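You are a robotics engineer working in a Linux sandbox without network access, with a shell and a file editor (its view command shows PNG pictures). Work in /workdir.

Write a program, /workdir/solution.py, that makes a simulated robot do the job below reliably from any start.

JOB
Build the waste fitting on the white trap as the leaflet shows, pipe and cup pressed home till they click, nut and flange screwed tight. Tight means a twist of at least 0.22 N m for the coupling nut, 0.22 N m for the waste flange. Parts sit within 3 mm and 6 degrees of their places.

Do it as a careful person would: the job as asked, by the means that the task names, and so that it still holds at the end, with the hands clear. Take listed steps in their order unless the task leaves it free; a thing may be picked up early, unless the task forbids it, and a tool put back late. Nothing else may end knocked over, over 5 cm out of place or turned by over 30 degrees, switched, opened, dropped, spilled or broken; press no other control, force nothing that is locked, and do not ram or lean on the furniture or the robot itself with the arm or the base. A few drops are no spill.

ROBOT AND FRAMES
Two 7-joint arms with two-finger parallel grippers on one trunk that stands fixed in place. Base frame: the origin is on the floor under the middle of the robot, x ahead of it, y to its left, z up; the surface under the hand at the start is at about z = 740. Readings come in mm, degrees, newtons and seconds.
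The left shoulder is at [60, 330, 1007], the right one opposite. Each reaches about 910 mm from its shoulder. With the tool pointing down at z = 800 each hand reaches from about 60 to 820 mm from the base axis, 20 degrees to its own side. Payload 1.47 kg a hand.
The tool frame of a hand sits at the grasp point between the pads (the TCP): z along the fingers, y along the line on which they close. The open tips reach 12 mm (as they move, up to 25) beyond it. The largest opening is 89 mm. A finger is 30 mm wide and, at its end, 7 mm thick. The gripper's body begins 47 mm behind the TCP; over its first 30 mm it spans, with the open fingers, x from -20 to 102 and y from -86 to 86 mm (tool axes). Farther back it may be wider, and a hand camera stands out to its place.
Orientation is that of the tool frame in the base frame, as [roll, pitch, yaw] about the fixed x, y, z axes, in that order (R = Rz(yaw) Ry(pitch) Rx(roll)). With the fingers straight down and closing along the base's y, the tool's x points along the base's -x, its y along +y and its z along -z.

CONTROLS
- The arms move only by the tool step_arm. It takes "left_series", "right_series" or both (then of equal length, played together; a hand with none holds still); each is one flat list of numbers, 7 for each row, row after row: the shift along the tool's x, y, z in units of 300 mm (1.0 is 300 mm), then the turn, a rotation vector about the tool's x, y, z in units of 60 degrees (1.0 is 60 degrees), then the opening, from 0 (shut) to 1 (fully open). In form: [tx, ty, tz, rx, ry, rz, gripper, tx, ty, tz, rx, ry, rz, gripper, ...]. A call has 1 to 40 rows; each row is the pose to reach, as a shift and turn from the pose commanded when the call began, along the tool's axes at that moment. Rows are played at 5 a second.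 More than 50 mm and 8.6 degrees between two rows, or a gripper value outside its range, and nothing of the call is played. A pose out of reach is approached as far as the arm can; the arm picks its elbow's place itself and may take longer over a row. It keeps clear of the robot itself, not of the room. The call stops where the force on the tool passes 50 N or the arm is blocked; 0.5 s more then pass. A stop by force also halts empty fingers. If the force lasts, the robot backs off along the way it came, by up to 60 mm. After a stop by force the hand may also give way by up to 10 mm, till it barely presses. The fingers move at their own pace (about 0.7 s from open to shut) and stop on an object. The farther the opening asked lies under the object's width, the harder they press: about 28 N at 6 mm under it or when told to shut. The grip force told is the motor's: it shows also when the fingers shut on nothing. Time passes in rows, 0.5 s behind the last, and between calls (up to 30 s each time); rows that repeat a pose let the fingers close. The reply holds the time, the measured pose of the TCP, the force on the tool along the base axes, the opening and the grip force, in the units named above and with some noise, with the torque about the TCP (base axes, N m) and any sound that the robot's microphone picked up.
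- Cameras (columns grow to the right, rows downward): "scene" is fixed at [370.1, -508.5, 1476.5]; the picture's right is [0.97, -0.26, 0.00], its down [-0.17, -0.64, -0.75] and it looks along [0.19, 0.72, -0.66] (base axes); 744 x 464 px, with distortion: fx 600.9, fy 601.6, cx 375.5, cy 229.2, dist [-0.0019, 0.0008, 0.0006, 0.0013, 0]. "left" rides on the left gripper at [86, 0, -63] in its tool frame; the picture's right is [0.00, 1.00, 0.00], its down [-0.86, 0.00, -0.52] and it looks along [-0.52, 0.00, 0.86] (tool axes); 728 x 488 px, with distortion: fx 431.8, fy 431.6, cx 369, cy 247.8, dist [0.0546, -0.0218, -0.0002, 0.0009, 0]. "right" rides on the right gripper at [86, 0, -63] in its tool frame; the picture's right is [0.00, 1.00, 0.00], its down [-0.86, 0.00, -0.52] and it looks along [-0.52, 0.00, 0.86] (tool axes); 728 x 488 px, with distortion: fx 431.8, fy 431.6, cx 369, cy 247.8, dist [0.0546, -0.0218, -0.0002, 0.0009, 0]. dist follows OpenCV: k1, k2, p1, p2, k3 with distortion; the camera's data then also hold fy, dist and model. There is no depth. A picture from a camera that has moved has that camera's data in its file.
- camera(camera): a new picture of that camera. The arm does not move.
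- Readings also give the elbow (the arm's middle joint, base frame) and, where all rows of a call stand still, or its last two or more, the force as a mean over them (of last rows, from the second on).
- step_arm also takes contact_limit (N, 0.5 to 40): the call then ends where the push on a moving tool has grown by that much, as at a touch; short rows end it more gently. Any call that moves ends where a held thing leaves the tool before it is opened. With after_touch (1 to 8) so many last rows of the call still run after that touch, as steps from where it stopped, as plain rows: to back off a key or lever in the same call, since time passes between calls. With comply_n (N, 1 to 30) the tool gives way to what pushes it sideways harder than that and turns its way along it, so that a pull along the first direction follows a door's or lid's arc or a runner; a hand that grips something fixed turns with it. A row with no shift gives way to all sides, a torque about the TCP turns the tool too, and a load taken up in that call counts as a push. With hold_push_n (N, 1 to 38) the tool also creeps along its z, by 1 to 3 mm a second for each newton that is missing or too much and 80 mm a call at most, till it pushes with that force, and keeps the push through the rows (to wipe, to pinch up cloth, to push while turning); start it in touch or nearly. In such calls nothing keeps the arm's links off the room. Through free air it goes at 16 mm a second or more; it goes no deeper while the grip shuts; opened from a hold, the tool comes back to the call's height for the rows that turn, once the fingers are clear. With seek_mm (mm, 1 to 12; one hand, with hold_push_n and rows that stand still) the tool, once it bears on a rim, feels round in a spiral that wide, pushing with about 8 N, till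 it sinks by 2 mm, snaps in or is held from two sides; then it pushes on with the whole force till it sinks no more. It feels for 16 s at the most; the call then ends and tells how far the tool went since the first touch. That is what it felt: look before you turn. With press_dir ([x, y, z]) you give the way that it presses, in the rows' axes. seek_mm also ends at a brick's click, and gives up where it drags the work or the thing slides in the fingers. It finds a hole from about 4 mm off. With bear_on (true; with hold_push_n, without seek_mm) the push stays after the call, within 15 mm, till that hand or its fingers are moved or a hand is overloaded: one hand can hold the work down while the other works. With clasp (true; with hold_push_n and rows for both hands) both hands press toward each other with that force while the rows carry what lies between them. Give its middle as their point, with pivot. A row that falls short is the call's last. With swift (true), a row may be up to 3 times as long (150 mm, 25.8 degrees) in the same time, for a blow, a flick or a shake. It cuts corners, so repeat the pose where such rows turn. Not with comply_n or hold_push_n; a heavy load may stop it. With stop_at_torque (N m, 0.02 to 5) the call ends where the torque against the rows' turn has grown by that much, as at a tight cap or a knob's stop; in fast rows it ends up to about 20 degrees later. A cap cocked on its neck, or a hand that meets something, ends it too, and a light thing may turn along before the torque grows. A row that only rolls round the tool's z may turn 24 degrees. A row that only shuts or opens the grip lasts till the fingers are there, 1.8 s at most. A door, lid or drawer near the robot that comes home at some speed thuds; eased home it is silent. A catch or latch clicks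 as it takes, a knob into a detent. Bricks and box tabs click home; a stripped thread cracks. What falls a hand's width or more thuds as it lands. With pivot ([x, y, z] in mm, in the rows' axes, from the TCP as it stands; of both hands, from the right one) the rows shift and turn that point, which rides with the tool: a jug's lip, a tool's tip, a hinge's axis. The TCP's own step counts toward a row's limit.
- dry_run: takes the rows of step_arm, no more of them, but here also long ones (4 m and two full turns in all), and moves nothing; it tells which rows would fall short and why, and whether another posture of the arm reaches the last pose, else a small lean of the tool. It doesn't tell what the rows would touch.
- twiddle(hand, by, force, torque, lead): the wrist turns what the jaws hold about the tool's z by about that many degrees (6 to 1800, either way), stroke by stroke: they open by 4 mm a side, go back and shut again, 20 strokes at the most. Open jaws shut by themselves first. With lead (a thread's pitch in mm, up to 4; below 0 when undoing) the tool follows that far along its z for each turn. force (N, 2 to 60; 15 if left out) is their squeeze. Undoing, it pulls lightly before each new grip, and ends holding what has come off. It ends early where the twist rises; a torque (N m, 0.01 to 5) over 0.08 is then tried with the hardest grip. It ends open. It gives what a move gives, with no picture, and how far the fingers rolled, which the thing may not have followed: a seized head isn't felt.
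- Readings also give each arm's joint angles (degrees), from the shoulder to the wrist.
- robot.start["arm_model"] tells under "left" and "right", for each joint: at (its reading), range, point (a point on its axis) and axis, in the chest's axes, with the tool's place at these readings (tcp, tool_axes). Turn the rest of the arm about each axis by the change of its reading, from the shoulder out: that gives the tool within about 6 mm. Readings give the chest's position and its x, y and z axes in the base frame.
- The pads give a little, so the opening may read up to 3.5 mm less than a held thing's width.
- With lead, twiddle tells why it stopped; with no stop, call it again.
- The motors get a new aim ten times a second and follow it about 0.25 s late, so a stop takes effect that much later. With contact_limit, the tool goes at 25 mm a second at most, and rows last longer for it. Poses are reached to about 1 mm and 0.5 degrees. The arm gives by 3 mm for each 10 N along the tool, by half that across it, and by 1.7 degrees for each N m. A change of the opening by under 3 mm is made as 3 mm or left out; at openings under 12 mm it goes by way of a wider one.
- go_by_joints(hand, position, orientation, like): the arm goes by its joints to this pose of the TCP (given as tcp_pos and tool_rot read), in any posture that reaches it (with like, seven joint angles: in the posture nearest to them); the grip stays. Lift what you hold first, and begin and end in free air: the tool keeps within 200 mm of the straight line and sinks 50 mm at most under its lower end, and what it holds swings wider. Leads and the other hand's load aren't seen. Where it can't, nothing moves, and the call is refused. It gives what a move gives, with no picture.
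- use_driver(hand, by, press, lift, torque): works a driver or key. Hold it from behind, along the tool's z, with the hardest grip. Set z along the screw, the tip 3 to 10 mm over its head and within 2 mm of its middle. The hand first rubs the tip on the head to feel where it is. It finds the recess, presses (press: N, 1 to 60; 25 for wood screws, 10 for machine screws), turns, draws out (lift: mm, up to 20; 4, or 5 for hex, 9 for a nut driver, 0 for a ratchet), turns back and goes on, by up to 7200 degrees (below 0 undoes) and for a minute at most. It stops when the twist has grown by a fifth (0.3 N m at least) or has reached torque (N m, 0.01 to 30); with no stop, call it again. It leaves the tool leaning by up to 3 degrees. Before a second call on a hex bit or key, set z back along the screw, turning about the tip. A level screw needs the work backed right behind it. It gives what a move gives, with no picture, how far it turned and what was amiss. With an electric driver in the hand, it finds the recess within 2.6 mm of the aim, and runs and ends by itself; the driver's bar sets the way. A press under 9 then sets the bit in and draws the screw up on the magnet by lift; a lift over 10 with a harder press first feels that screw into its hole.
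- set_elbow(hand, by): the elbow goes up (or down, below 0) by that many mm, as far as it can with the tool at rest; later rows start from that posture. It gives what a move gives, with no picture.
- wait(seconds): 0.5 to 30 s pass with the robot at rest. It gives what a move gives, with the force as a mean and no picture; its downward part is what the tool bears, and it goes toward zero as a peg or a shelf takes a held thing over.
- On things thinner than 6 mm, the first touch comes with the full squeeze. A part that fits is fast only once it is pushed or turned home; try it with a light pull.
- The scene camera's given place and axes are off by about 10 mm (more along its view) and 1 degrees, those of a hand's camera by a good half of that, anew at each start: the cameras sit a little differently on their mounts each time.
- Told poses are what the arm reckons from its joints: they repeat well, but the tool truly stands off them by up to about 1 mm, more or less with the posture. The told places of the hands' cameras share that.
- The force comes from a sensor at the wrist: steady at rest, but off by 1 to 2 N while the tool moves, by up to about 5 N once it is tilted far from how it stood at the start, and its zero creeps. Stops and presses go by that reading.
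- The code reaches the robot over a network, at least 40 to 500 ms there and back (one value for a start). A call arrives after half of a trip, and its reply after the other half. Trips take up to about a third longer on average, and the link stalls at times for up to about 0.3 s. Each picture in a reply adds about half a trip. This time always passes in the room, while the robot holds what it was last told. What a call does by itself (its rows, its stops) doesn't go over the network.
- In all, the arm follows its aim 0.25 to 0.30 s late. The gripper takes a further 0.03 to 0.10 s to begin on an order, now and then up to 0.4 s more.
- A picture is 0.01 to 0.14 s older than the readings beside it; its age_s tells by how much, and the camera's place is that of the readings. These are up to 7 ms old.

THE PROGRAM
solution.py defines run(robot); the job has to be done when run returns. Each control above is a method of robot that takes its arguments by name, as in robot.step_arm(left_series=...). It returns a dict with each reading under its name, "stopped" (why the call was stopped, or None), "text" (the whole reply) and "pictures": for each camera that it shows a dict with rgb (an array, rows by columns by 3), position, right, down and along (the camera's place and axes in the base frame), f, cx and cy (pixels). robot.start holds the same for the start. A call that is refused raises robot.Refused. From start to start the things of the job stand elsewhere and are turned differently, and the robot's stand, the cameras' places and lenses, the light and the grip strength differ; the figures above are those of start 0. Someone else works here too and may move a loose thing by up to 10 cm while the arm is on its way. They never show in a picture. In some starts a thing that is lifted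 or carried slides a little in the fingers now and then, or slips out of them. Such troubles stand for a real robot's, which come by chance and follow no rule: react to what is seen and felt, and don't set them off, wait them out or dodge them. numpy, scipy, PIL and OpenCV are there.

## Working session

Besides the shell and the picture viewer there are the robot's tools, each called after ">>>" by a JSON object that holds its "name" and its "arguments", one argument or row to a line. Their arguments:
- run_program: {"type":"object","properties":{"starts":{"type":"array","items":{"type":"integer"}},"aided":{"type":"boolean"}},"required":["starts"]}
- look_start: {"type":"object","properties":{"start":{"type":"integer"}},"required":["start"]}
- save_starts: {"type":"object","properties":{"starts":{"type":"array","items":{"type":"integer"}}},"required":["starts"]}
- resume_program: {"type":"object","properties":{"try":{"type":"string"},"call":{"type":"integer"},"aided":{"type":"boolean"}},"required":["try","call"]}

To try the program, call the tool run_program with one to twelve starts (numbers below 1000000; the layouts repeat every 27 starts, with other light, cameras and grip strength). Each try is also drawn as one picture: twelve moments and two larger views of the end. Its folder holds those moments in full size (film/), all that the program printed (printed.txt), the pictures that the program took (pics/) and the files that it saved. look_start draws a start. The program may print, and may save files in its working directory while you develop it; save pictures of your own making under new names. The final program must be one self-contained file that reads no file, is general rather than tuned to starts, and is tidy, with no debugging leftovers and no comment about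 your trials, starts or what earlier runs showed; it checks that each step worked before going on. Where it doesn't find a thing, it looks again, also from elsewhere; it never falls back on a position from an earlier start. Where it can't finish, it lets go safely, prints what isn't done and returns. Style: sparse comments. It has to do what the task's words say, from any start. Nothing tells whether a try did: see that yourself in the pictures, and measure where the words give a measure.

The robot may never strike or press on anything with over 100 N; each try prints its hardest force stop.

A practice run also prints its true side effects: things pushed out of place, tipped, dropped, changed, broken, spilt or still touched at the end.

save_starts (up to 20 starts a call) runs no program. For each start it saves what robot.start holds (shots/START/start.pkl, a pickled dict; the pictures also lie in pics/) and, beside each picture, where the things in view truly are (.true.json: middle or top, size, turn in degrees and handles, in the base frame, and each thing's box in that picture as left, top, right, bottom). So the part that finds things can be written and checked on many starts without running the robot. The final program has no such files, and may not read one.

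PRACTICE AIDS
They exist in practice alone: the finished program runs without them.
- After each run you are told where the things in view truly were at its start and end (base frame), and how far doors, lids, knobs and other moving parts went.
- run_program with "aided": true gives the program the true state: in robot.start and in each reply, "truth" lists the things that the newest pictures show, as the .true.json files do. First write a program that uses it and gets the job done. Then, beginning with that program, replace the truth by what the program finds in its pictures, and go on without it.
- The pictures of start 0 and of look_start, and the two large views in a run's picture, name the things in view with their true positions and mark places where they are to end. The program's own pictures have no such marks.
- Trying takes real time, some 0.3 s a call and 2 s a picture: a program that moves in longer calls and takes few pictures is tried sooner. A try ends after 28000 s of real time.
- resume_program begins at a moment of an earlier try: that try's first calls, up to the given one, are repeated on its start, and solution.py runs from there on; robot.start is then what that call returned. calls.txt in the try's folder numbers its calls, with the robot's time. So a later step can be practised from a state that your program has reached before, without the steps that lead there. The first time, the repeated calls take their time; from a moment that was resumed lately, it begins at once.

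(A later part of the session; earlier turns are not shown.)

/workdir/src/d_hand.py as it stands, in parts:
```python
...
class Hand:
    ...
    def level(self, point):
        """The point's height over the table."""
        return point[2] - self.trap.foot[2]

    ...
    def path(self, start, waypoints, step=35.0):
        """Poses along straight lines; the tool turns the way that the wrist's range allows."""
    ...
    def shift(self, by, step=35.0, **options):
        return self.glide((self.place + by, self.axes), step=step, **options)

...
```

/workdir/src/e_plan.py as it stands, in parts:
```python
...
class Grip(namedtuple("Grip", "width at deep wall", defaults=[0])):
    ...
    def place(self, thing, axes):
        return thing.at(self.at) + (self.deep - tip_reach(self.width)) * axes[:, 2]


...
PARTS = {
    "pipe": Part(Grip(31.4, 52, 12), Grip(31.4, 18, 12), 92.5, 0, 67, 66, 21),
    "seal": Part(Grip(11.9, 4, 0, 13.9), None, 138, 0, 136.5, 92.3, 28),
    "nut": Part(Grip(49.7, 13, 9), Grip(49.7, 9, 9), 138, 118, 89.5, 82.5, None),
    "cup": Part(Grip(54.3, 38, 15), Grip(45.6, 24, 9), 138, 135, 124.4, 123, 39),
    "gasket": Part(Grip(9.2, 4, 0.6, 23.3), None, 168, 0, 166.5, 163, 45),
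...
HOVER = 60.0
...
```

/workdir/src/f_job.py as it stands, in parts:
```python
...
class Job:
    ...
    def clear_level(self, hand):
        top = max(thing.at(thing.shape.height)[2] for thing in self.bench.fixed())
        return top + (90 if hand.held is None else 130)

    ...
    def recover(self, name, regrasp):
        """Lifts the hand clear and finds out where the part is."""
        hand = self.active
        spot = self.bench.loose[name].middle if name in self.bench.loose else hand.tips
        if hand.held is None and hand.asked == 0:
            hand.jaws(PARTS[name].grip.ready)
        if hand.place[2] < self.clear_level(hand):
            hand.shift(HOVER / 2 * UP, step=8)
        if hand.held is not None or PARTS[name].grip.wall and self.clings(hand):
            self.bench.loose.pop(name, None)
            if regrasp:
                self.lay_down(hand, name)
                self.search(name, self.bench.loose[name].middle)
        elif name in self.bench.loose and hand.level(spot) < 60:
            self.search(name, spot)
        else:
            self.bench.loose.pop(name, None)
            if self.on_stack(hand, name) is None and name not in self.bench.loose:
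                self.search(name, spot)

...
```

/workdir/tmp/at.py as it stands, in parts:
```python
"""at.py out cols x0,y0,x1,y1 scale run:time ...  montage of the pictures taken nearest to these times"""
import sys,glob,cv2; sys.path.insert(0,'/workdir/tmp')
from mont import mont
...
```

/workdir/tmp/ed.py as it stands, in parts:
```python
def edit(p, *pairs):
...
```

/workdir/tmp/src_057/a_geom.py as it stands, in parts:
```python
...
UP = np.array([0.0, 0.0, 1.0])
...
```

```bash
cd /workdir && cat src/c_bench.py; cat tmp/x_log.py; cat tmp/summ.py; diff tmp/src_057/f_job.py src/f_job.py | head -300
```

```text
# ---------------------------------------------------------------- the bench

OUTLET = Shape([(0, 20), (17, 20), (17, 44), (24, 44), (24, 64), (17, 64), (17, 112), (0, 112)], [(17, 112, 0)])
SIDE_TILT = {"pipe": 90, "seal": 90, "nut": 90, "cup": 78, "gasket": 90, "flange": 63, "plug": 76}
LEAFLET_SLOPE, LEAFLET_WIDTH = 1.55, 410


def resting(name, spot, tilt=0.0, toward=0.0):
    return Thing(SHAPES[name], spot, turn(heading(toward + 90) * tilt)).put_on(spot)


class Palette:
    """Sorts a view's pixels into table, blue plate, red and things."""

    def __init__(self, view):
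        smooth = np.log(cv2.GaussianBlur(view.image, (0, 0), 0.9) + 4)
        tint = smooth[..., [0, 2]] - smooth[..., 1:2]
        green = tint[::4, ::4][tint[::4, ::4].sum(2) < -0.2]
        table = np.median(green, 0) if len(green) > 100 else np.array([-0.22, -0.15])
        away = np.linalg.norm(tint - table, axis=2) / np.linalg.norm(table)
        light = np.exp(smooth[..., 1])
        bare = (away < 0.3).astype(np.float32)
        total, weight = (cv2.blur(layer, (121, 121)) for layer in (bare * light, bare))
        self.light = light / ((total + 1e-3 * np.median(light)) / (weight + 1e-3))
        self.red = tint[..., 0] - table[0] > 0.65
        self.blue = (tint[..., 1] - tint[..., 0]) - (table[1] - table[0]) > 0.11
        self.blue &= tint[..., 1] - table[1] > 0.2
        self.things = ((away > 0.58) | (self.light < 0.42)) & ~self.blue

    @staticmethod
    def read(layer, view, points):
        at = np.clip(view.pixels(points) + 0.5, 0, view.size - 1).astype(int)
        return layer[at[..., 1], at[..., 0]]


def palette(view):
    if view.palette is None:
        view.palette = Palette(view)
    return view.palette


def patches(view, layer, z, others=(), cell=2.5):
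    """The connected patches of a pixel layer, each as its points on the level z, largest first."""
    corners = view.on_level([[0, 0], [view.size[0], 0], [0, view.size[1]], view.size], z)[:, :2]
    low, high = np.maximum(corners.min(0), [285, -750]), np.minimum(corners.max(0), [1000, 750])
    if (high - low).min() < 4 * cell:
        return []
    x, y = np.meshgrid(np.arange(low[0], high[0], cell), np.arange(low[1], high[1], cell))
    points = np.dstack([x, y, np.full_like(x, z)])
    marked = Palette.read(layer, view, points)
    marked[marked] = view.shows(points[marked])
    for other in others:
        behind = np.zeros_like(marked)
        behind[marked] = other.shape.hides(other.own(points[marked]), other.own(view.eye))
        marked &= cv2.dilate(behind.astype(np.uint8), np.ones((5, 5), np.uint8)) == 0
    count, labels = cv2.connectedComponents(cv2.dilate(marked.astype(np.uint8), np.ones((2, 2), np.uint8)))
    sizes = np.bincount(labels[marked], minlength=count) * cell ** 2
    return [points[marked & (labels == k)] for k in np.argsort(-sizes) if k and sizes[k] > 130]


def band_shows(view, pipe):
    """Whether the pipe's black band is at the end where this pose has it."""
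    def shade(height):
        points = circle(16.2, height, 36)[0]
        points = pipe.world(points[(points * unit(pipe.own(view.eye) - points) * [1, 1, 0]).sum(1) > 4])
        points = points[view.shows(points)]
        return np.median(view.colours(view.pixels(points))[:, 1]) if len(points) > 2 else np.nan

    here, there = (min(shade(h + d) for d in (-1, 0, 1)) / shade(beside) for h, beside in ((64.2, 58), (7.8, 14)))
    return here < 0.75 if np.isnan(there) else there > 0.88 if np.isnan(here) else here < there - 0.1


def colour_suits(view, name, thing, points):
    """Whether the picture has this part's colour at the points."""
    colours = palette(view)
    red = Palette.read(colours.red, view, points).mean()
    light = np.percentile(Palette.read(colours.light, view, points), [40, 85])
    if name == "seal":
        return red > 0.35
    if name == "gasket":
        return red < 0.2 and light[0] < 0.62
    if name == "pipe" and not band_shows(view, thing):
        return False
    return red < 0.2 and light[1] > (0.95 if name in ("pipe", "nut") else 0.55)


def likeness(view, name, thing, others=()):
    """How well the colours in and around the thing's silhouette suit this part (0 to 1)."""
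    span = int(np.hypot(thing.shape.radius, thing.shape.height / 2)) + 12
    gaze = unit(thing.middle - view.eye)
    side = 2 * (span // 2) + 1
    points = thing.middle + 45 * gaze + lattice(2, span, span, basis=swing(UP, gaze)) * (
        1 + 45 / np.linalg.norm(thing.middle - view.eye))
    covered = thing.shape.hides(thing.own(points), thing.own(view.eye)).reshape(side, side).astype(np.uint8)
    near, far = (cv2.dilate(covered, np.ones((k, k), np.uint8)).ravel() > 0 for k in (3, 7))
    shown = view.shows(points - 45 * unit(points - view.eye), others)
    inside, around = points[(covered.ravel() > 0) & shown], points[far & ~near & shown]
    least = 0.2 if np.linalg.norm(thing.middle - view.hand[0]) < 110 else 0.45
    if len(inside) < least * covered.sum() or len(around) < 10 or not colour_suits(view, name, thing, inside):
        return 0.0
    filled, spilled = (Palette.read(palette(view).things, view, where).mean() for where in (inside, around))
    mirrors_table = name in ("flange", "plug") and thing.axis[2] < 0.8
    return min(1.0, filled / (0.3 if mirrors_table else 0.7)) * (1 - 0.8 * spilled)


class Bench:
    """What is known of the table, the trap, the leaflet and the parts."""

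    def __init__(self):
        self.table = 740.0
        self.trap = None
        self.leaflet = None
        self.loose = {}
        self.last_seen = {}
        self.built = {}

    def fixed(self):
        outlet = Thing(OUTLET, self.trap.at(45), swing(UP, self.trap.axes[:, 0]))
        return [self.trap, outlet, *self.built.values()]

    def find_trap(self, views):
        found = [(None, 0.0)]
        for view in views:
            blue = patches(view, palette(view).blue, self.table + 5)
            for first in blue[:2]:
                plate = np.vstack([p for p in blue if np.linalg.norm(p.mean(0) - first.mean(0)) < 130])
                (x, y), (wide, long), tilt = cv2.minAreaRect(plate[:, :2].astype(np.float32))
                if min(wide, long) > 85 and 120 < max(wide, long) < 175:
                    tries = [Thing(TRAP, [x, y, self.table], turn(UP * (tilt + d))) for d in (0, 90)]
                    trap = best_first(view.slide(t, lattice(1.5, 24, 24)) for t in tries)[0][0]
                    found.append(view.fit(trap, [10, 10, 5, 0.01, 0.01, 5], reaches=(5, 4, 3, 2)))
        trap, support = best_first(found)[0]
        if support < 0.4:
            return False
        ends = trap.world(np.array([[[s * d, 0, 50] for d in (75, 85, 95)] for s in (1, -1)]))
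        ahead, behind = (sum((2 * Palette.read(palette(view).things, view, end[view.shows(end)]) - 1).sum()
                             for view in views) for end in ends)
        self.trap = trap.moved([0, 0, self.table - trap.foot[2]], turn(UP * 180 * (behind > ahead)))
        return True

    def find_leaflet(self, views):
        """Finds the line along which the leaflet's stand meets the table."""
        front = []
        for view in views:
            for patch in patches(view, palette(view).things, self.table, self.fixed()):
                if len(patch) > 900 and patch[:, 0].mean() > self.trap.foot[0] + 130:
                    patch = patch[np.argsort(patch[:, 0])]
                    front.append(patch[np.unique(patch[:, 1], return_index=True)[1]])
        if not front:
            return False
        front = np.vstack(front)
        lines = [(np.abs((front - point) @ heading(a)) < 5, a) for a in range(-30, 31) for point in front[::15]]
        on_line, toward = max(lines, key=lambda line: line[0].sum())
        axes = turn(UP * toward)
        ahead, aside, _ = (front[on_line] @ axes).T
        ends = np.percentile(aside, [1, 99])
        self.leaflet = axes, np.median(ahead) - 2, ends + np.array([-1, 1]) * max(8, LEAFLET_WIDTH - np.ptp(ends))
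        return True

    def from_leaflet(self, points):
        axes, front, (right, left) = self.leaflet
        ahead, aside, z = (points @ axes).T
        over = (z - self.table - LEAFLET_SLOPE * (ahead - front)) / np.hypot(1, LEAFLET_SLOPE)
        return np.maximum(over, np.maximum(right - aside, aside - left))

    def ground(self, point):
        on_plate = (np.abs(self.trap.own(point))[:2] < [55, 70]).all()
        return np.r_[point[:2], self.table + 5 * on_plate]

    def room(self, points, but=None):
        """How near the points come to anything that stands on the table."""
        things = self.fixed() + [thing for name, thing in self.loose.items() if name != but]
        from_trap = np.abs(self.trap.own(points))
        return min(*(thing.shape.gap(thing.own(points)) for thing in things), self.from_leaflet(points).min(),
                   *((from_trap - box).max(1).min() for box in ([55, 70, 5], [12, 53, 32])))

    def is_free(self, spot, name):
        """Whether the part can be laid there, clear also of where the others were last seen."""
        others = [middle for other, middle in self.last_seen.items() if other != name and other not in self.built]
        return self.room(spot[None] + 10 * UP, name) >= 66 and all(np.linalg.norm(m - spot) > 80 for m in others)

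    def sight(self, view, name, guess, span, others=(), propped=False):
        """Fits a part that rests near the guess, or if propped may lean on something; gives it with a score."""
        scale = np.linalg.norm(guess.middle - view.eye) / view.focal[0]
        shifts = lattice(max(1.0, 2 * scale, span / 12), span, span)
        thing, rough = view.slide(guess, shifts, others)
        support = 0.0
        if rough > 0.18:
            thing, support = view.fit(thing.put_on(self.ground(thing.middle)),
                                      [5, 5, 0.4, 0.4, 0.4, 10 if guess.lying else 0.01], others=others,
                                      reaches=(5, 4, 3, 2, 2) if guess.lying or scale < 0.5 else (3, 2, 2))
        if propped and support < 0.55:
            leaning = [guess.moved(4 * UP, turn(UP * spin) @ turn(heading(toward) * 12))
                       for toward in range(0, 360, 45) for spin in ((-12, 0, 12) if guess.lying else (0,))]
            rough = best_first(view.slide(pose, shifts, others) for pose in [guess, *leaning])
            fits = [view.fit(pose, [5, 5, 3, 6, 6, 8], others=others, reaches=(7, 6, 5, 4, 3, 2, 2))
                    for pose, _ in rough[:4]]
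            thing, support = best_first([(thing, support), *fits])[0]
        return thing, support * likeness(view, name, thing, others) if support > 0.25 else 0.0

    def perched(self, views, name, top):
        """The part as it lies askew on top of the stack, with a score: its fit in the worst of the views."""
        upright, others = Thing(SHAPES[name], top - 6 * UP), self.fixed()
        tilts = [(0, 0), (180, 0), *product((15, 30, 45, 70, 100, 130, 160), range(0, 360, 30))]
        found = [(None, 0.0)]
        for view in views:
            gaze = unit(upright.middle - view.eye)
            shifts = np.vstack([lattice(1, 13, 13, basis=swing(UP, gaze)) + ahead * gaze for ahead in (-14, 0, 14)])
            rough = best_first(view.slide(upright.moved(0, turn(heading(toward) * tilt)), shifts, others)
                               for tilt, toward in tilts)
            for guess, _ in rough[:12]:
                thing = view.fit(guess, [5, 5, 8, 8, 8, 8], others=others, reaches=(8, 7, 6, 5, 4, 3, 2, 2))[0]
                fits = [each.fit(thing, [1, 1, 1, 1, 1, 1], others=others)[1] for each in views]
                sunk = len(view.outline(thing, others)[0]) < 0.6 * len(view.outline(thing)[0])
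                if not sunk and colour_suits(view, name, thing, thing.world(thing.shape.top)):
                    found.append((thing, min(fits)))
        return best_first(found)[0]

    def seeds(self, view):
        found = []
        for patch in patches(view, palette(view).things, self.table + 15, self.fixed()):
            if self.leaflet:
                patch = patch[self.from_leaflet(patch - 15 * UP) > 6]
            while 20 < len(patch) < 1500:
                middle = (patch.min(0) + patch.max(0)) / 2
                if np.ptp(patch, axis=0).max() > 95:
                    middle = patch[np.linalg.norm(patch - patch[0], axis=1) < 55].mean(0)
                found.append(self.ground(middle))
                rest = patch[np.linalg.norm(patch - middle, axis=1) > 44]
                patch = rest if len(rest) < len(patch) else rest[:0]
        return found

    def sightings(self, view, names, upset):
        """Every (score, name, thing) that the view offers; the upset parts are tried in all poses."""
        found, others = [], self.fixed()
        for seed in self.seeds(view):
            for name in names:
                poses = [(0, 0)] * (name in upset or name != "pipe")
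                if name in upset and name not in ("seal", "gasket"):
                    poses.append((180, 0))
                if name in upset or name == "pipe":
                    poses += [(SIDE_TILT[name], toward) for toward in range(0, 360, 15)]
                rough = best_first(view.slide(resting(name, seed, *pose), lattice(2, 12, 12) if pose[0] % 180
                                              else lattice(1.5, 18, 18), others) for pose in poses)
                for guess, fit in rough[:4]:
                    thing, score = self.sight(view, name, guess, 3, others) if fit > 0.15 else (guess, 0)
                    if score > 0.25:
                        found.append((score, name, thing))
        return found

    def update(self, views, upset=()):
        """Finds the loose parts anew in these views; those out of view stay where they were last seen."""
        names = [name for name in SHAPES if name not in self.built]
        found = [sighting for view in views for sighting in self.sightings(view, names, upset)]
        for name, thing in self.loose.items():
            if not any(view.shows(thing.world(thing.shape.points), self.fixed()).mean() > 0.9 for view in views):
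                found.append((0.55, name, thing))
        spots = []
        for score, name, thing in sorted(found, key=lambda sighting: -sighting[0]):
            near = [best for middle, best in spots if np.linalg.norm((middle - thing.middle)[:2]) < 26]
            if near:
                near[0].setdefault(name, (score, thing))
            else:
                spots.append((thing.middle, {name: (score, thing)}))
        scores = np.array([[best.get(name, [0])[0] for name in names] for _, best in spots]).reshape(-1, len(names))
        self.loose = {names[k]: spots[spot][1][names[k]][1]
                      for spot, k in zip(*linear_sum_assignment(-scores ** 2)) if scores[spot, k] > 0.4}
        self.last_seen.update((name, thing.middle) for name, thing in self.loose.items())


# ---- dev logging
np.set_printoptions(precision=1, suppress=True, linewidth=200)
< truncated lines 274-321 >
...p), table=j.bench.table, leaflet=j.bench.leaflet,
                     loose={k: T(t) for k, t in j.bench.loose.items()}, built={k: T(t) for k, t in j.bench.built.items()}, active=j.hands.index(j.active)), open('state_%s.pkl' % n, 'wb'))
    log('state', n, 'after call', STATE['calls'])
wrapm(Job, 'complete', _dump)
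def restore(robot, path):
    d = pickle.load(open(path, 'rb')); j = Job(robot)
    for h, m, t in zip(j.hands, d['mount'], d['traps']): h.mount, h.trap = m, Thing(TRAP, *t)
    j.bench.trap, j.bench.table, j.bench.leaflet = Thing(TRAP, *d['trap']), d['table'], d['leaflet']
    j.bench.loose = {k: Thing(SHAPES[k], *t) for k, t in d['loose'].items()}
    j.bench.built = {k: Thing(SHAPES[k], *t) for k, t in d['built'].items()}
    j.active = j.hands[d['active']]
    return j
STATE['calls'] = 0
def _count(*a, **k): STATE['calls'] += 1
wrapm(Hand, 'look', _count)
wrapm(Hand, 'note', lambda h, r: r is not h.robot.start and _count())
wrapm(Hand, 'gauge', after=lambda h, r, w: log('  gauge', w, '->', h.opening, 'asked %.1f' % h.asked))
def _jaws_after(h, r, w):
    if w == 0 and h.level(h.tips) < 70: log('  shut w', h.opening, 'low corner %.1f' % h.level(h.place + lowest_tip(h.axes, h.opening) * UP), h.force)
wrapm(Hand, 'jaws', after=_jaws_after)
def _shift_after(h, r, by, *a, **k):
    if k.get('contact_limit') == 2: log('  touch', r, 'low corner %.1f' % h.level(h.place + lowest_tip(h.axes, h.opening) * UP), h.force)
wrapm(Hand, 'shift', after=_shift_after)
wrapm(Bench, 'perched', after=lambda b, r, *a: r[1] > 0.35 and log('  perched %.2f' % r[1], r[0].middle - b.trap.foot, vs_truth(r[0])))
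wrapm(Bench, 'sight', after=lambda b, r, *a: STATE.update(sc=STATE.get('sc', [])[-3:] + [round(float(r[1]), 2)]))
wrapm(Job, 'confirm', lambda j, n: STATE.update(was=j.bench.loose[n]), lambda j, r, n: log('  confirm', r, 'turned %.0f' % angle_between(STATE['was'].axis, j.bench.loose[n].axis), STATE['sc'][-2:], vs_truth(j.bench.loose[n])))
wrapm(Job, 'hand_over', lambda j, h, n: log('hand over'))
wrapm(Job, 'nudge', lambda j, n: log('nudge'))
"""summ.py RUNPREFIX : anomalies in the logs"""
import sys,glob,re
for d in sorted(glob.glob('/workdir/runs/%s_*'%sys.argv[1]),key=lambda d:int(d.split('start')[1])):
    name=None; out=[]; last={}
    for l in open(d+'/log.txt'):
        t=l[:4].strip(); b=l[5:].rstrip()
        if b.startswith('=='): name=b[3:]
        if 'seek' in b: out.append(f'{t} {name} seek')
        if b.startswith('lay down'): out.append(f'{t} {name} lay')
        if b.startswith('  >>') and not re.search(r"heard: snap'\]|fingers rolled: 10\d\d.*rose to the torque|left the tool|push on the tool|contact",b): out.append(f'{t} {name} {b[5:150]}')
        m=re.match(r'  push (\d+)',b)
        if m: last[name]=max(last.get(name,0),int(m[1]))
        if b.startswith('  stack [') :
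            v=[float(x) for x in b[9:].split(']')[0].split()]; last[name+'z']=v[2]
        if b.startswith('  load') and name:
            m=re.search(r'turn ([\d.]+) \[([\d.]+), ([\d.]+)\]',b)
            if m and (float(m[1])>5 or max(float(m[2]),float(m[3]))<0.5): out.append(f'{t} {name} {b[2:90]}')
    print(d.split('/')[-1],' '.join('%s %sN %s'%(n[:2],last.get(n,''),last.get(n+'z')) for n in 'pipe seal nut cup gasket flange plug'.split()))
    for o in out: print('     ',o)
7d6
< PIPE_STRADDLE = 32.7
17a17
>         self.misses = 0
68c68
<     def sweep(self, aside=0, higher=0):
---
>     def sweep(self, aside=0, higher=0, outward=0):
72a73
>             side = np.sign(hand.home[0][1])
74,75c75,76
<                 place = np.array([x, (y + aside) * np.sign(hand.home[0][1]), 1020.0 + higher])
<                 hand.glide(hand.chain.within_reach(place, attitude(0, lean)))
---
>                 place = np.array([x, (y + aside) * side, 1020.0 + higher])
>                 hand.glide(hand.chain.within_reach(place, attitude(0, lean, outward * side)))
108a110,118
>     def ever_wider(self, near):
>         """Sets of views: around the point first, and then over the whole table."""
>         if near is not None:
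>             yield self.views_around(near, (0,), 220)
>             yield self.views_around(near, (70, -70), 280)
>         self.withdraw()
>         for offsets in ((0, 0, 0), (60, 0, 25), (50, 50, 0)):
>             yield sum(self.sweep(*offsets), [])
> 
110,118c120,121
<         """Looks for a part around the point, and then over the whole table."""
<         self.bench.loose.pop(name, None)
<         for looks in range(2 * (near is None), 4):
<             if looks < 2:
<                 views = self.views_around(near, ((0,), (70, -70))[looks], 220 + 60 * looks)
<             else:
<                 self.withdraw()
<                 views = sum(self.sweep(50 * (looks - 2), 50 * (looks - 2)), [])
<                 self.upset.add(name)
---
>         for views in self.ever_wider(near):
>             self.bench.loose.pop(name, None)
120,122c123
<             if name in self.bench.loose:
<                 if name in self.upset and PARTS[name].stem:
<                     self.tell_ends(name)
---
>             if name in self.bench.loose and (name not in self.upset or PARTS[name].grip.wall or self.confirm(name)):
123a125,126
>             self.upset.add(name)
>         self.bench.loose.pop(name, None)
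126,127c129,130
<     def tell_ends(self, name):
<         """Looks aslant at a part that may have fallen, to be sure which of its ends is which."""
---
>     def confirm(self, name):
>         """Looks aslant at a part that may have fallen, to be sure of it and of which end is which."""
134,135c137,138
<         seen, score = max((self.bench.sight(view, name, guess, 8, self.bench.fixed()) for guess in (thing, reverse)),
<                           key=lambda found: found[1])
---
>         seen, score = best_first(self.bench.sight(view, name, guess, 8, self.bench.fixed(), True)
>                                  for guess in (thing, reverse))[0]
137a141
>         return score > 0 or view.shows(thing.world(thing.shape.points), self.bench.fixed()).mean() < 0.7
146c150
<         slid = max((view.slide(tilted, shifts, others) for tilted in tilts), key=lambda found: found[1])[0]
---
>         slid = best_first(view.slide(tilted, shifts, others) for tilted in tilts)[0][0]
155,156c159,165
<         """The part as it sits on the stack, seen from above, or None."""
<         part = PARTS[name]
---
>         """The part as it sits on the stack, or None; one that lies askew up there counts as loose again."""
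>         def centred(thing):
>             return np.hypot(*(thing.middle - hand.trap.foot)[:2]) < 3 and angle_between(thing.axis, UP) < 15
> 
>         part, views, doubtful, others = PARTS[name], [], [], self.bench.fixed()
>         top = max(part.meets, part.rests + SHAPES[name].height)
>         middle, span = (part.rests + part.home) / 2, (part.rests - part.home) / 2 + 3
158,163c167,168
<             axes = attitude(hand.chain.azimuth(hand.trap.foot) + twist)
<             top = max(part.meets, part.rests + SHAPES[name].height)
<             view, others = self.look_from(hand, hand.trap.at(top + 50), axes), self.bench.fixed()
<             middle, span = (part.rests + part.home) / 2, (part.rests - part.home) / 2 + 3
<             thing = Thing(SHAPES[name], hand.trap.at(middle))
<             thing = view.slide(thing, lattice(0.7, 1.5, 1.5, span), others)[0]
---
>             view = self.look_from(hand, hand.trap.at(top + 50), attitude(hand.chain.azimuth(hand.trap.foot) + twist))
>             thing = view.slide(Thing(SHAPES[name], hand.trap.at(middle)), lattice(0.7, 1.5, 1.5, span), others)[0]
165,166c170,178
<             centred = np.hypot(*(thing.middle - hand.trap.foot)[:2]) < 3
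<             if support > 0.45 and centred and colour_suits(view, name, thing, thing.world(thing.shape.top)):
---
>             if centred(thing) and colour_suits(view, name, thing, thing.world(thing.shape.top)):
>                 if support > 0.62:
>                     return thing
>                 if name != "plug":  # fastening puts the other parts to the test
>                     doubtful.append((thing, support))
>             views.append(view)
>         thing, score = best_first([*doubtful, self.bench.perched(views, name, hand.trap.at(part.meets))])[0]
>         if score > 0.45:
>             if centred(thing):
167a180
>             self.bench.loose[name] = thing
175a189
>         self.misses += 1
178c192
<             seen, score = self.bench.sight(hand.look(), name, thing, 8, self.bench.fixed())
---
>             seen, score = self.bench.sight(hand.look(), name, thing, 8, self.bench.fixed(), name in self.upset)
195,196d208
<         if abs(hand.opening - grip.width) > 2.2:
<             raise Trouble("the fingers did not get it")
198c210,211
<         hand.held = held.moved((wanted.middle - held.middle) * [1 if grip.wall else 0, 1, 0])
---
>         held = held.moved(0, swing(held.axis, unit(held.axis * [1, 0, 1])))
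>         hand.last_held = held.moved((wanted.at(grip.at) - held.at(grip.at)) * [1 if grip.wall else 0, 1, 0])
199a213,215
>         if abs(hand.opening - grip.width) > 2.2:
>             raise Trouble("the fingers did not get it")
>         hand.held, self.misses = hand.last_held, 0
205c221
<         grip, held = PARTS[name].grip, hand.held
---
>         grip = PARTS[name].grip
220,222c236
<         hand.jaws(0)
<         if hand.opening > grip.width - 2:
<             hand.held = held
---
>         if self.clings(hand):
225a240,247
>     @staticmethod
>     def clings(hand):
>         """Shuts the jaws in the air to find out whether a ring is still on a finger."""
>         hand.jaws(0)
>         if hand.opening > 5:
>             hand.held = hand.last_held
>         return hand.held is not None
> 
260a283
>         self.misses = 0
279c302,305
<                 self.take(name, grasp) if grasp else self.nudge(name)
---
>                 if grasp and self.misses < 3:
>                     self.take(name, grasp)
>                 else:
>                     self.nudge(name)
325,328c351,354
<     def bear_on(self, name, height):
<         """Sets the finger tips on the top of the part, whose foot is at that height."""
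<         part, top = PARTS[name], SHAPES[name].height
<         pose = self.planner.over_stack(part.rests + top + 6, part.press, self.active)
---
>     def bear_on(self, name):
>         """Sets the finger tips on the top of the part."""
>         part = PARTS[name]
>         pose = self.planner.over_stack(part.rests + SHAPES[name].height + 6, part.press, self.active)
334,335d359
<         if height < part.rests - 8:
<             hand.shift((height - part.rests) * UP, step=2, contact_limit=6)
341c365
<         hand.jaws(PARTS[name].press + 12)
---
>         hand.jaws(max(hand.opening, PARTS[name].press) + 12)
344c368
<     def click(self, name, height):
---
>     def click(self, name):
349c373
<         hand = self.bear_on(name, height)
---
>         hand = self.bear_on(name)
357,358c381,382
<     def slide_down(self, name, height):
<         """Pushes a ring down to its seat. Below the pipe's rim the fingers straddle the pipe closely."""
---
>     def slide_down(self, name):
>         """Pushes a ring to its seat: the seal first to the pipe's rim, then past it, then closely along the pipe."""
360,364c384,389
<         hand, seat = self.bear_on(name, height), part.home + SHAPES[name].height + 1.2
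<         force, opening = 13, part.press
<         for _ in range(40):
<             before = hand.level(hand.tips)
<             if before < part.meets - 4.5 and opening > PIPE_STRADDLE:
---
>         hand, seat, force = self.bear_on(name), part.home + SHAPES[name].height + 1.2, 13
>         stages = [(part.press, seat)]
>         if name == "seal":
>             stages = [(part.press, part.meets + 2.5), (33.8, part.meets - 4.5), (32.7, seat)]
>         for opening, goal in stages:
>             if opening != part.press:
366,369c391,406
<                 hand.gauge(opening := PIPE_STRADDLE)
<             hand.push(force, 4 if opening > PIPE_STRADDLE else 8)
<             now = hand.level(hand.tips)
<             if now < seat or hand.opening > opening + 2.5 or force > 35:
---
>                 hand.gauge(opening)
>             for _ in range(25):
>                 before = hand.level(hand.tips)
>                 if before > part.meets - 1.5 and opening != part.press and abs(hand.force[2]) < 3:
>                     hand.settle(np.r_[hand.trap.foot[:2], hand.place[2]], hand.axes, tolerance=0.3)
>                 hand.push(force, 8 if before - goal > 12 else 4)
>                 now = hand.level(hand.tips)
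>                 if now < goal or hand.opening > opening + 2.5 or force > 35:
>                     break
>                 if before - now < (3 if before - goal > 12 else 1):
>                     force += 3
>                 if before - now < 0.5 and abs(now - part.meets) < 1.5 and force > 16:
>                     hand.ease_off(3)
>                     hand.gauge(opening := opening + 0.4)
>             moved_on = now < goal and hand.opening < opening + 2.5
>             if not moved_on:
371,378c408
<             if before - now < 0.5 and abs(now - part.meets) < 1.5:
<                 hand.ease_off(3)
<                 hand.gauge(opening := opening + 0.6)
<                 hand.settle(np.r_[hand.trap.foot[:2], hand.place[2]], hand.axes, tolerance=0.3)
<             elif before - now < (1 if opening > PIPE_STRADDLE else 3):
<                 force += 3
<         seated = now < seat and hand.opening < opening + 2.5
<         if seated:
---
>         if moved_on:
381c411
<         if not seated:
---
>         if not moved_on:
415,416c445,450
<             fasten = self.slide_down if part.grip.wall else self.click if part.press else self.screw
<             fasten(name, self.active.level(seen.foot))
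---
>             if part.press is None:
>                 self.screw(name, self.active.level(seen.foot))
>             elif part.grip.wall:
>                 self.slide_down(name)
>             else:
>                 self.click(name)
418c452
<         if seen is None or self.active.level(seen.foot) > part.home + 3.5:
---
>         if seen is None or not -4 < self.active.level(seen.foot) - part.home < 3.5:
430c464,465
<         if hand.held is not None:
---
>         if hand.held is not None or PARTS[name].grip.wall and self.clings(hand):
>             self.bench.loose.pop(name, None)
434c469
<         elif name in self.bench.loose or self.on_stack(hand, name) is None:
---
>         elif name in self.bench.loose and hand.level(spot) < 60:
435a471,474
>         else:
>             self.bench.loose.pop(name, None)
>             if self.on_stack(hand, name) is None and name not in self.bench.loose:
>                 self.search(name, spot)
453c492
<                 if name not in self.bench.loose:
---
>                 if name not in self.bench.loose or self.active.level(self.bench.loose[name].middle) > 60:
```

```bash
cd /workdir && cat > /tmp/e1.py <<'EOF'
import sys; sys.path.insert(0,'/workdir/tmp')
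from ed import edit
edit('f_job.py',
('''        if hand.place[2] < self.clear_level(hand):
            hand.shift(HOVER / 2 * UP, step=8)
''','''        if hand.place[2] < self.clear_level(hand):
            at_stack = np.hypot(*(hand.tips - hand.trap.foot)[:2]) < 40
            rise = PARTS[name].meets + 20 - hand.level(hand.tips) if at_stack else 0
            hand.shift(max(rise, HOVER / 2) * UP, step=8)
'''))
EOF
cat tmp/ed.py; python /tmp/e1.py && tmp/build.sh tmp/x_log.py && echo ok
```

```text
def edit(p, *pairs):
    p='/workdir/src/'+p; s=open(p).read()
    for pair in pairs:
        if len(pair)==3:
            a,b,new=pair; assert s.count(a)==1,(p,s.count(a),a); i=s.index(a); j=s.index(b,i); s=s[:i]+new+s[j:]
        else:
            a,b=pair; assert s.count(a)==1,(p,s.count(a),a); s=s.replace(a,b)
    open(p,'w').write(s)
ok
```

>>> {"name": "run_program", "arguments": {
  "starts": [101,102,103,104,105,106,107,108,109,110,111,112],
  "aided": true
}}

```text
start 101: the program ran to its end; ended at 760 s after 363 calls; force stops 0; side effects: none; picture: runs/061_start101/film.png
truly, at the start (base frame, mm): pipe seal middle [589.0, 211.0, 744.0], turned -100.0 degrees; waste gasket middle [640.0, -144.0, 744.0], turned 56.0 degrees; basin plug middle [508.0, -13.0, 755.0], turned -4.0 degrees; tail pipe middle [470.0, 90.0, 756.0], turned 143.0 degrees; coupling nut middle [604.0, 343.0, 751.0], turned 110.0 degrees; waste cup middle [660.0, 135.0, 762.0], turned -164.0 degrees; waste flange middle [697.0, -242.0, 754.0], turned 139.0 degrees
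truly, at the end (base frame, mm): waste gasket middle [650.0, 0.0, 908.0], turned 36.0 degrees; basin plug middle [650.0, -1.0, 916.0], turned 1.0 degrees; tail pipe middle [650.0, 0.0, 842.0], turned -73.0 degrees; coupling nut middle [650.0, 0.0, 833.0], turned 81.0 degrees; waste cup middle [650.0, 0.0, 886.0], turned -174.0 degrees; waste flange middle [650.0, 0.0, 906.0], turned 146.0 degrees
760 the waste fitting is built

start 102: the program ran to its end; ended at 674 s after 370 calls; force stops 0; side effects: none; picture: runs/061_start102/film.png
truly, at the start (base frame, mm): pipe seal middle [697.0, 284.0, 744.0], turned 131.0 degrees; waste gasket middle [384.0, -55.0, 744.0], turned -158.0 degrees; basin plug middle [622.0, -216.0, 755.0], turned -82.0 degrees; tail pipe middle [478.0, 4.0, 756.0], turned 144.0 degrees; coupling nut middle [655.0, 182.0, 751.0], turned -22.0 degrees; waste cup middle [620.0, -345.0, 762.0], turned 100.0 degrees; waste flange middle [683.0, -92.0, 754.0], turned 33.0 degrees
truly, at the end (base frame, mm): pipe seal middle [600.0, 50.0, 836.0], turned 101.0 degrees; waste gasket middle [600.0, 50.0, 908.0], turned -164.0 degrees; basin plug middle [600.0, 50.0, 916.0], turned -62.0 degrees; tail pipe middle [600.0, 50.0, 842.0], turned -60.0 degrees; coupling nut middle [600.0, 50.0, 833.0], turned -46.0 degrees; waste cup middle [600.0, 50.0, 886.0], turned 128.0 degrees; waste flange middle [600.0, 50.0, 906.0], turned 42.0 degrees
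615 plug: it slipped out of the fingers
673 the waste fitting is built

start 103: the program ran to its end; ended at 725 s after 352 calls; force stops 0; side effects: none; picture: runs/061_start103/film.png
truly, at the start (base frame, mm): pipe seal middle [521.0, 217.0, 744.0], turned -40.0 degrees; waste gasket middle [561.0, -128.0, 744.0], turned 139.0 degrees; basin plug middle [325.0, -78.0, 755.0], turned -51.0 degrees; tail pipe middle [626.0, 370.0, 756.0], turned -85.0 degrees; coupling nut middle [632.0, 256.0, 751.0], turned -31.0 degrees; waste cup middle [683.0, -66.0, 762.0], turned -13.0 degrees; waste flange middle [442.0, 4.0, 754.0], turned 123.0 degrees
truly, at the end (base frame, mm): waste gasket middle [600.0, 49.0, 908.0], turned 149.0 degrees; basin plug middle [600.0, 50.0, 916.0], turned -23.0 degrees; tail pipe middle [600.0, 50.0, 842.0], turned -104.0 degrees; coupling nut middle [600.0, 50.0, 833.0], turned -59.0 degrees; waste cup middle [600.0, 50.0, 886.0], turned -10.0 degrees; waste flange middle [600.0, 50.0, 906.0], turned 107.0 degrees
398 cup: it is no longer where it was
724 the waste fitting is built

start 104: the program ran to its end; ended at 940 s after 463 calls; force stops 0; side effects: none; picture: runs/061_start104/film.png
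truly, at the start (base frame, mm): pipe seal middle [670.0, 300.0, 744.0], turned 153.0 degrees; waste gasket middle [484.0, 88.0, 744.0], turned 118.0 degrees; basin plug middle [562.0, -224.0, 755.0], turned -30.0 degrees; tail pipe middle [701.0, 157.0, 756.0], turned -134.0 degrees; coupling nut middle [495.0, -62.0, 751.0], turned -112.0 degrees; waste cup middle [647.0, -93.0, 762.0], turned 159.0 degrees; waste flange middle [659.0, -277.0, 754.0], turned -10.0 degrees
truly, at the end (base frame, mm): waste gasket middle [601.0, 50.0, 908.0], turned 71.0 degrees; basin plug middle [600.0, 50.0, 916.0], turned -8.0 degrees; tail pipe middle [600.0, 50.0, 842.0], turned -107.0 degrees; coupling nut middle [600.0, 50.0, 833.0], turned -117.0 degrees; waste cup middle [600.0, 50.0, 886.0], turned -174.0 degrees; waste flange middle [600.0, 50.0, 906.0], turned -141.0 degrees
557 gasket: it does not show in the fingers
558 gasket: it slipped out of the fingers
607 gasket: it slipped out of the fingers
727 flange: it slipped out of the fingers
939 the waste fitting is built

start 105: the program ran to its end; ended at 722 s after 369 calls; force stops 0; side effects: none; picture: runs/061_start105/film.png
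truly, at the start (base frame, mm): pipe seal middle [675.0, 182.0, 744.0], turned 95.0 degrees; waste gasket middle [701.0, -331.0, 744.0], turned 115.0 degrees; basin plug middle [576.0, -122.0, 755.0], turned 42.0 degrees; tail pipe middle [593.0, 195.0, 756.0], turned 30.0 degrees; coupling nut middle [477.0, 74.0, 751.0], turned 125.0 degrees; waste cup middle [694.0, -154.0, 762.0], turned 10.0 degrees; waste flange middle [477.0, -249.0, 754.0], turned 56.0 degrees
truly, at the end (base frame, mm): waste gasket middle [600.0, 50.0, 908.0], turned 151.0 degrees; basin plug middle [599.0, 50.0, 916.0], turned 61.0 degrees; tail pipe middle [600.0, 50.0, 842.0], turned -106.0 degrees; coupling nut middle [600.0, 50.0, 833.0], turned 112.0 degrees; waste cup middle [600.0, 50.0, 886.0], turned 30.0 degrees; waste flange middle [600.0, 50.0, 906.0], turned 64.0 degrees
721 the waste fitting is built

start 106: the program ran to its end; ended at 702 s after 375 calls; force stops 0; side effects: none; picture: runs/061_start106/film.png
truly, at the start (base frame, mm): pipe seal middle [496.0, 209.0, 744.0], turned 177.0 degrees; waste gasket middle [644.0, -143.0, 744.0], turned 104.0 degrees; basin plug middle [726.0, -129.0, 755.0], turned -41.0 degrees; tail pipe middle [507.0, 57.0, 756.0], turned -57.0 degrees; coupling nut middle [767.0, 51.0, 751.0], turned 113.0 degrees; waste cup middle [686.0, 309.0, 762.0], turned 167.0 degrees; waste flange middle [611.0, -242.0, 754.0], turned 125.0 degrees
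truly, at the end (base frame, mm): waste gasket middle [651.0, 100.0, 908.0], turned 120.0 degrees; basin plug middle [650.0, 100.0, 916.0], turned -28.0 degrees; tail pipe middle [650.0, 100.0, 842.0], turned -75.0 degrees; coupling nut middle [650.0, 100.0, 833.0], turned 153.0 degrees; waste cup middle [650.0, 100.0, 886.0], turned 147.0 degrees; waste flange middle [650.0, 100.0, 906.0], turned 133.0 degrees
185 seal: it slipped out of the fingers
702 the waste fitting is built

start 107: the program ran to its end; ended at 665 s after 342 calls; force stops 0; side effects: none; picture: runs/061_start107/film.png
truly, at the start (base frame, mm): pipe seal middle [801.0, 234.0, 744.0], turned -97.0 degrees; waste gasket middle [640.0, 189.0, 744.0], turned 169.0 degrees; basin plug middle [722.0, -92.0, 755.0], turned 14.0 degrees; tail pipe middle [727.0, 100.0, 756.0], turned -43.0 degrees; coupling nut middle [463.0, -12.0, 751.0], turned -135.0 degrees; waste cup middle [531.0, -310.0, 762.0], turned 139.0 degrees; waste flange middle [672.0, -196.0, 754.0], turned -118.0 degrees
truly, at the end (base frame, mm): waste gasket middle [600.0, 50.0, 908.0], turned 156.0 degrees; tail pipe middle [600.0, 50.0, 842.0], turned -104.0 degrees; coupling nut middle [600.0, 50.0, 833.0], turned -119.0 degrees; waste cup middle [600.0, 50.0, 886.0], turned 179.0 degrees
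664 the waste fitting is built

start 108: the program ran to its end; ended at 664 s after 349 calls; force stops 0; side effects: none; picture: runs/061_start108/film.png
truly, at the start (base frame, mm): pipe seal middle [405.0, 234.0, 744.0], turned -121.0 degrees; waste gasket middle [699.0, -18.0, 744.0], turned 45.0 degrees; basin plug middle [619.0, -108.0, 755.0], turned -152.0 degrees; tail pipe middle [612.0, 256.0, 756.0], turned 157.0 degrees; coupling nut middle [715.0, 392.0, 751.0], turned -138.0 degrees; waste cup middle [523.0, -57.0, 762.0], turned 139.0 degrees; waste flange middle [496.0, 97.0, 754.0], turned -131.0 degrees
truly, at the end (base frame, mm): waste gasket middle [601.0, 100.0, 908.0], turned 111.0 degrees; basin plug middle [600.0, 100.0, 916.0], turned -119.0 degrees; tail pipe middle [600.0, 100.0, 842.0], turned 58.0 degrees; coupling nut middle [600.0, 100.0, 833.0], turned -171.0 degrees; waste cup middle [600.0, 100.0, 886.0], turned 163.0 degrees; waste flange middle [600.0, 100.0, 906.0], turned -128.0 degrees
663 the waste fitting is built

start 109: the program ran to its end; ended at 552 s after 296 calls; force stops 0; side effects: none; picture: runs/061_start109/film.png
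truly, at the start (base frame, mm): pipe seal middle [470.0, 196.0, 744.0], turned -40.0 degrees; waste gasket middle [766.0, 97.0, 744.0], turned 134.0 degrees; basin plug middle [656.0, -135.0, 755.0], turned -79.0 degrees; tail pipe middle [711.0, 269.0, 756.0], turned 3.0 degrees; coupling nut middle [573.0, -83.0, 751.0], turned -146.0 degrees; waste cup middle [482.0, 90.0, 762.0], turned 125.0 degrees; waste flange middle [642.0, -266.0, 754.0], turned -38.0 degrees
truly, at the end (base frame, mm): waste gasket middle [757.0, 23.0, 744.0], turned 132.0 degrees; basin plug middle [656.0, -135.0, 755.0], turned -79.0 degrees; tail pipe middle [650.0, 50.0, 842.0], turned -118.0 degrees; coupling nut middle [650.0, 50.0, 833.0], turned -131.0 degrees; waste cup middle [650.0, 50.0, 886.0], turned 128.0 degrees; waste flange middle [642.0, -266.0, 754.0], turned -38.0 degrees
462 gasket: it is no longer where it was
470 gasket: no hand can get at it
478 gasket: no hand can get at it
485 gasket: no hand can get at it
493 gasket: no hand can get at it
500 gasket: no hand can get at it
508 gasket: no hand can get at it
515 gasket: no hand can get at it
523 gasket: no hand can get at it
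530 gasket: no hand can get at it
538 gasket: no hand can get at it
546 gasket: no hand can get at it
552 not fitted: gasket, flange, plug

start 110: the program ran to its end; ended at 737 s after 384 calls; force stops 0; side effects: none; picture: runs/061_start110/film.png
truly, at the start (base frame, mm): pipe seal middle [701.0, 50.0, 744.0], turned -72.0 degrees; waste gasket middle [708.0, -374.0, 744.0], turned 71.0 degrees; basin plug middle [492.0, -305.0, 755.0], turned 12.0 degrees; tail pipe middle [661.0, 204.0, 756.0], turned -95.0 degrees; coupling nut middle [580.0, 91.0, 751.0], turned -126.0 degrees; waste cup middle [424.0, -49.0, 762.0], turned 36.0 degrees; waste flange middle [468.0, -154.0, 754.0], turned -161.0 degrees
truly, at the end (base frame, mm): waste gasket middle [600.0, -50.0, 908.0], turned 94.0 degrees; basin plug middle [600.0, -50.0, 916.0], turned 44.0 degrees; tail pipe middle [600.0, -50.0, 842.0], turned 61.0 degrees; coupling nut middle [600.0, -50.0, 833.0], turned -120.0 degrees; waste cup middle [600.0, -50.0, 886.0], turned 44.0 degrees; waste flange middle [600.0, -50.0, 906.0], turned 180.0 degrees
90 pipe: it is no longer where it was
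736 the waste fitting is built

start 111: the program ran to its end; ended at 738 s after 394 calls; force stops 0; side effects: none; picture: runs/061_start111/film.png
truly, at the start (base frame, mm): pipe seal middle [567.0, 204.0, 744.0], turned -78.0 degrees; waste gasket middle [456.0, 156.0, 744.0], turned -104.0 degrees; basin plug middle [471.0, -227.0, 755.0], turned 19.0 degrees; tail pipe middle [740.0, 253.0, 756.0], turned -152.0 degrees; coupling nut middle [482.0, 2.0, 751.0], turned 27.0 degrees; waste cup middle [703.0, -38.0, 762.0], turned -126.0 degrees; waste flange middle [676.0, -137.0, 754.0], turned 118.0 degrees
truly, at the end (base frame, mm): waste gasket middle [600.0, 49.0, 908.0], turned -97.0 degrees; basin plug middle [600.0, 50.0, 916.0], turned 60.0 degrees; tail pipe middle [600.0, 50.0, 842.0], turned -103.0 degrees; coupling nut middle [600.0, 50.0, 833.0], turned 46.0 degrees; waste cup middle [600.0, 50.0, 886.0], turned -117.0 degrees; waste flange middle [600.0, 50.0, 906.0], turned 131.0 degrees
125 pipe: it is no longer where it was
737 the waste fitting is built

start 112: the program ran to its end; ended at 877 s after 374 calls; force stops 0; side effects: none; picture: runs/061_start112/film.png
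truly, at the start (base frame, mm): pipe seal middle [575.0, 217.0, 744.0], turned -130.0 degrees; waste gasket middle [514.0, -177.0, 744.0], turned 122.0 degrees; basin plug middle [716.0, -178.0, 755.0], turned -174.0 degrees; tail pipe middle [589.0, 125.0, 756.0], turned 127.0 degrees; coupling nut middle [716.0, 96.0, 751.0], turned -170.0 degrees; waste cup middle [611.0, -172.0, 762.0], turned -142.0 degrees; waste flange middle [705.0, -384.0, 754.0], turned 136.0 degrees
truly, at the end (base frame, mm): pipe seal middle [600.0, -50.0, 836.0], turned -154.0 degrees; waste gasket middle [601.0, -50.0, 908.0], turned 122.0 degrees; basin plug middle [600.0, -51.0, 916.0], turned -165.0 degrees; tail pipe middle [600.0, -50.0, 842.0], turned 60.0 degrees; coupling nut middle [600.0, -50.0, 833.0], turned 171.0 degrees; waste cup middle [600.0, -50.0, 886.0], turned -152.0 degrees; waste flange middle [600.0, -50.0, 906.0], turned 159.0 degrees
356 nut: it is no longer where it was
876 the waste fitting is built
```

```bash
cd /workdir && python tmp/summ.py 061; sed -n '/== gasket/,$p' runs/061_start109/log.txt | head -40; ls runs/061_start109 runs/061_start109/pics | tail -50
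```

```text
061_start101 pi 28N 64.1 se 13N 92.9 nu N 82.1 cu 20N 123.4 ga 13N 163.2 fl 6N 152.0 pl 6N 159.6
      160 pipe ['the right tool went since the first touch: [-1.0, -1.1, 0.1]', 'stopped in row 8 (right hand): it sank and bears again, or is held from two sid
      160 pipe seek
061_start102 pi 28N 64.0 se 13N 93.8 nu N 81.3 cu 28N 123.5 ga 13N 163.7 fl 6N 151.4 pl 6N 160.4
061_start103 pi 28N 64.2 se 13N 92.9 nu N 81.1 cu 20N 123.3 ga 13N 163.4 fl 6N 151.6 pl 6N 159.0
061_start104 pi 28N 64.6 se 13N 91.5 nu N 80.9 cu 20N 123.6 ga 13N 163.7 fl 6N 151.7 pl 6N 160.7
      111 pipe lay
061_start105 pi 28N 66.2 se 13N 93.9 nu N 81.6 cu 28N 123.4 ga 13N 163.3 fl N 152.0 pl 6N 159.8
      105 pipe lay
      143 pipe load [-2.  -0.4 -0.2] turn 11.5 [0.41, 0.6] w 31.2 err [0.3 0.1 1.2] tilt 11/7
061_start106 pi 28N 64.4 se 13N 92.8 nu N 81.1 cu 28N 123.5 ga 13N 163.7 fl N 151.8 pl N 159.8
061_start107 pi 35N 63.7 se 13N 93.3 nu N 80.3 cu 20N 123.3 ga 13N 163.2 fl N 151.9 pl 6N 160.6
061_start108 pi 20N 63.9 se 13N 92.6 nu N 81.0 cu 28N 123.4 ga 13N 163.0 fl 6N 151.6 pl 6N 159.8
061_start109 pi 28N 65.5 se 16N 91.7 nu N 82.3 cu 20N 123.7 ga N None fl N None pl N None
061_start110 pi 28N 64.4 se 28N 92.5 nu N 80.5 cu 20N 123.1 ga 16N 163.6 fl N 151.6 pl 6N 159.4
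      107 pipe lay
061_start111 pi 20N 64.3 se 13N 91.6 nu N 81.1 cu 20N 123.1 ga 13N 162.9 fl N 151.9 pl 6N 158.4
      103 pipe lay
      192 pipe ['the left tool went since the first touch: [0.3, -2.3, -0.2]']
      192 pipe seek
061_start112 pi 28N 64.3 se 13N 92.0 nu 6N 81.6 cu 28N 123.0 ga 16N 162.6 fl 6N 151.9 pl 6N 159.1
 454 == gasket
 454 take left [745.  105.1 768.1] [-105.    9.    0.] effort 71
 462 !! gasket: it is no longer where it was
 465   shut w 0.0 low corner 52.0 [ 0.5 -0.2 -0.9]
 470 loose gasket(756,22) flange(641,-267) plug(656,-136)
 470 == gasket
 470 nudge
 470 !! gasket: no hand can get at it
 478 loose gasket(756,22) plug(656,-136) flange(641,-267)
 478 == gasket
 478 nudge
 478 !! gasket: no hand can get at it
 485 loose gasket(756,22) plug(656,-136) flange(641,-267)
 485 == gasket
 485 nudge
 485 !! gasket: no hand can get at it
 493 loose gasket(756,22) plug(656,-136) flange(641,-267)
 493 == gasket
 493 nudge
 493 !! gasket: no hand can get at it
 500 loose gasket(756,22) plug(656,-136) flange(641,-267)
 500 == gasket
 500 nudge
 500 !! gasket: no hand can get at it
 508 loose gasket(756,22) plug(655,-136) flange(641,-267)
 508 == gasket
 508 nudge
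 508 !! gasket: no hand can get at it
 515 loose gasket(756,22) plug(656,-136) flange(641,-267)
 515 == gasket
 515 nudge
 515 !! gasket: no hand can get at it
 523 loose gasket(756,22) plug(656,-136) flange(641,-267)
 523 == gasket
 523 nudge
 523 !! gasket: no hand can get at it
 530 loose gasket(757,22) plug(656,-136) flange(641,-267)
 530 == gasket
 530 nudge
 530 !! gasket: no hand can get at it
216_left.json
216_left.png
218_left.json
218_left.png
221_left.json
221_left.png
231_left.json
231_left.png
239_left.json
239_left.png
241_left.json
241_left.png
243_left.json
243_left.png
249_left.json
249_left.png
251_left.json
251_left.png
255_left.json
255_left.png
265_left.json
265_left.png
286_left.json
286_left.png
289_left.json
289_left.png
291_left.json
291_left.png
295_left.json
295_left.png
299_left.json
299_left.png
304_left.json
304_left.png
308_left.json
308_left.png
312_left.json
312_left.png
316_left.json
316_left.png
321_left.json
321_left.png
325_left.json
325_left.png
329_left.json
329_left.png
333_left.json
333_left.png
338_left.json
338_left.png
```

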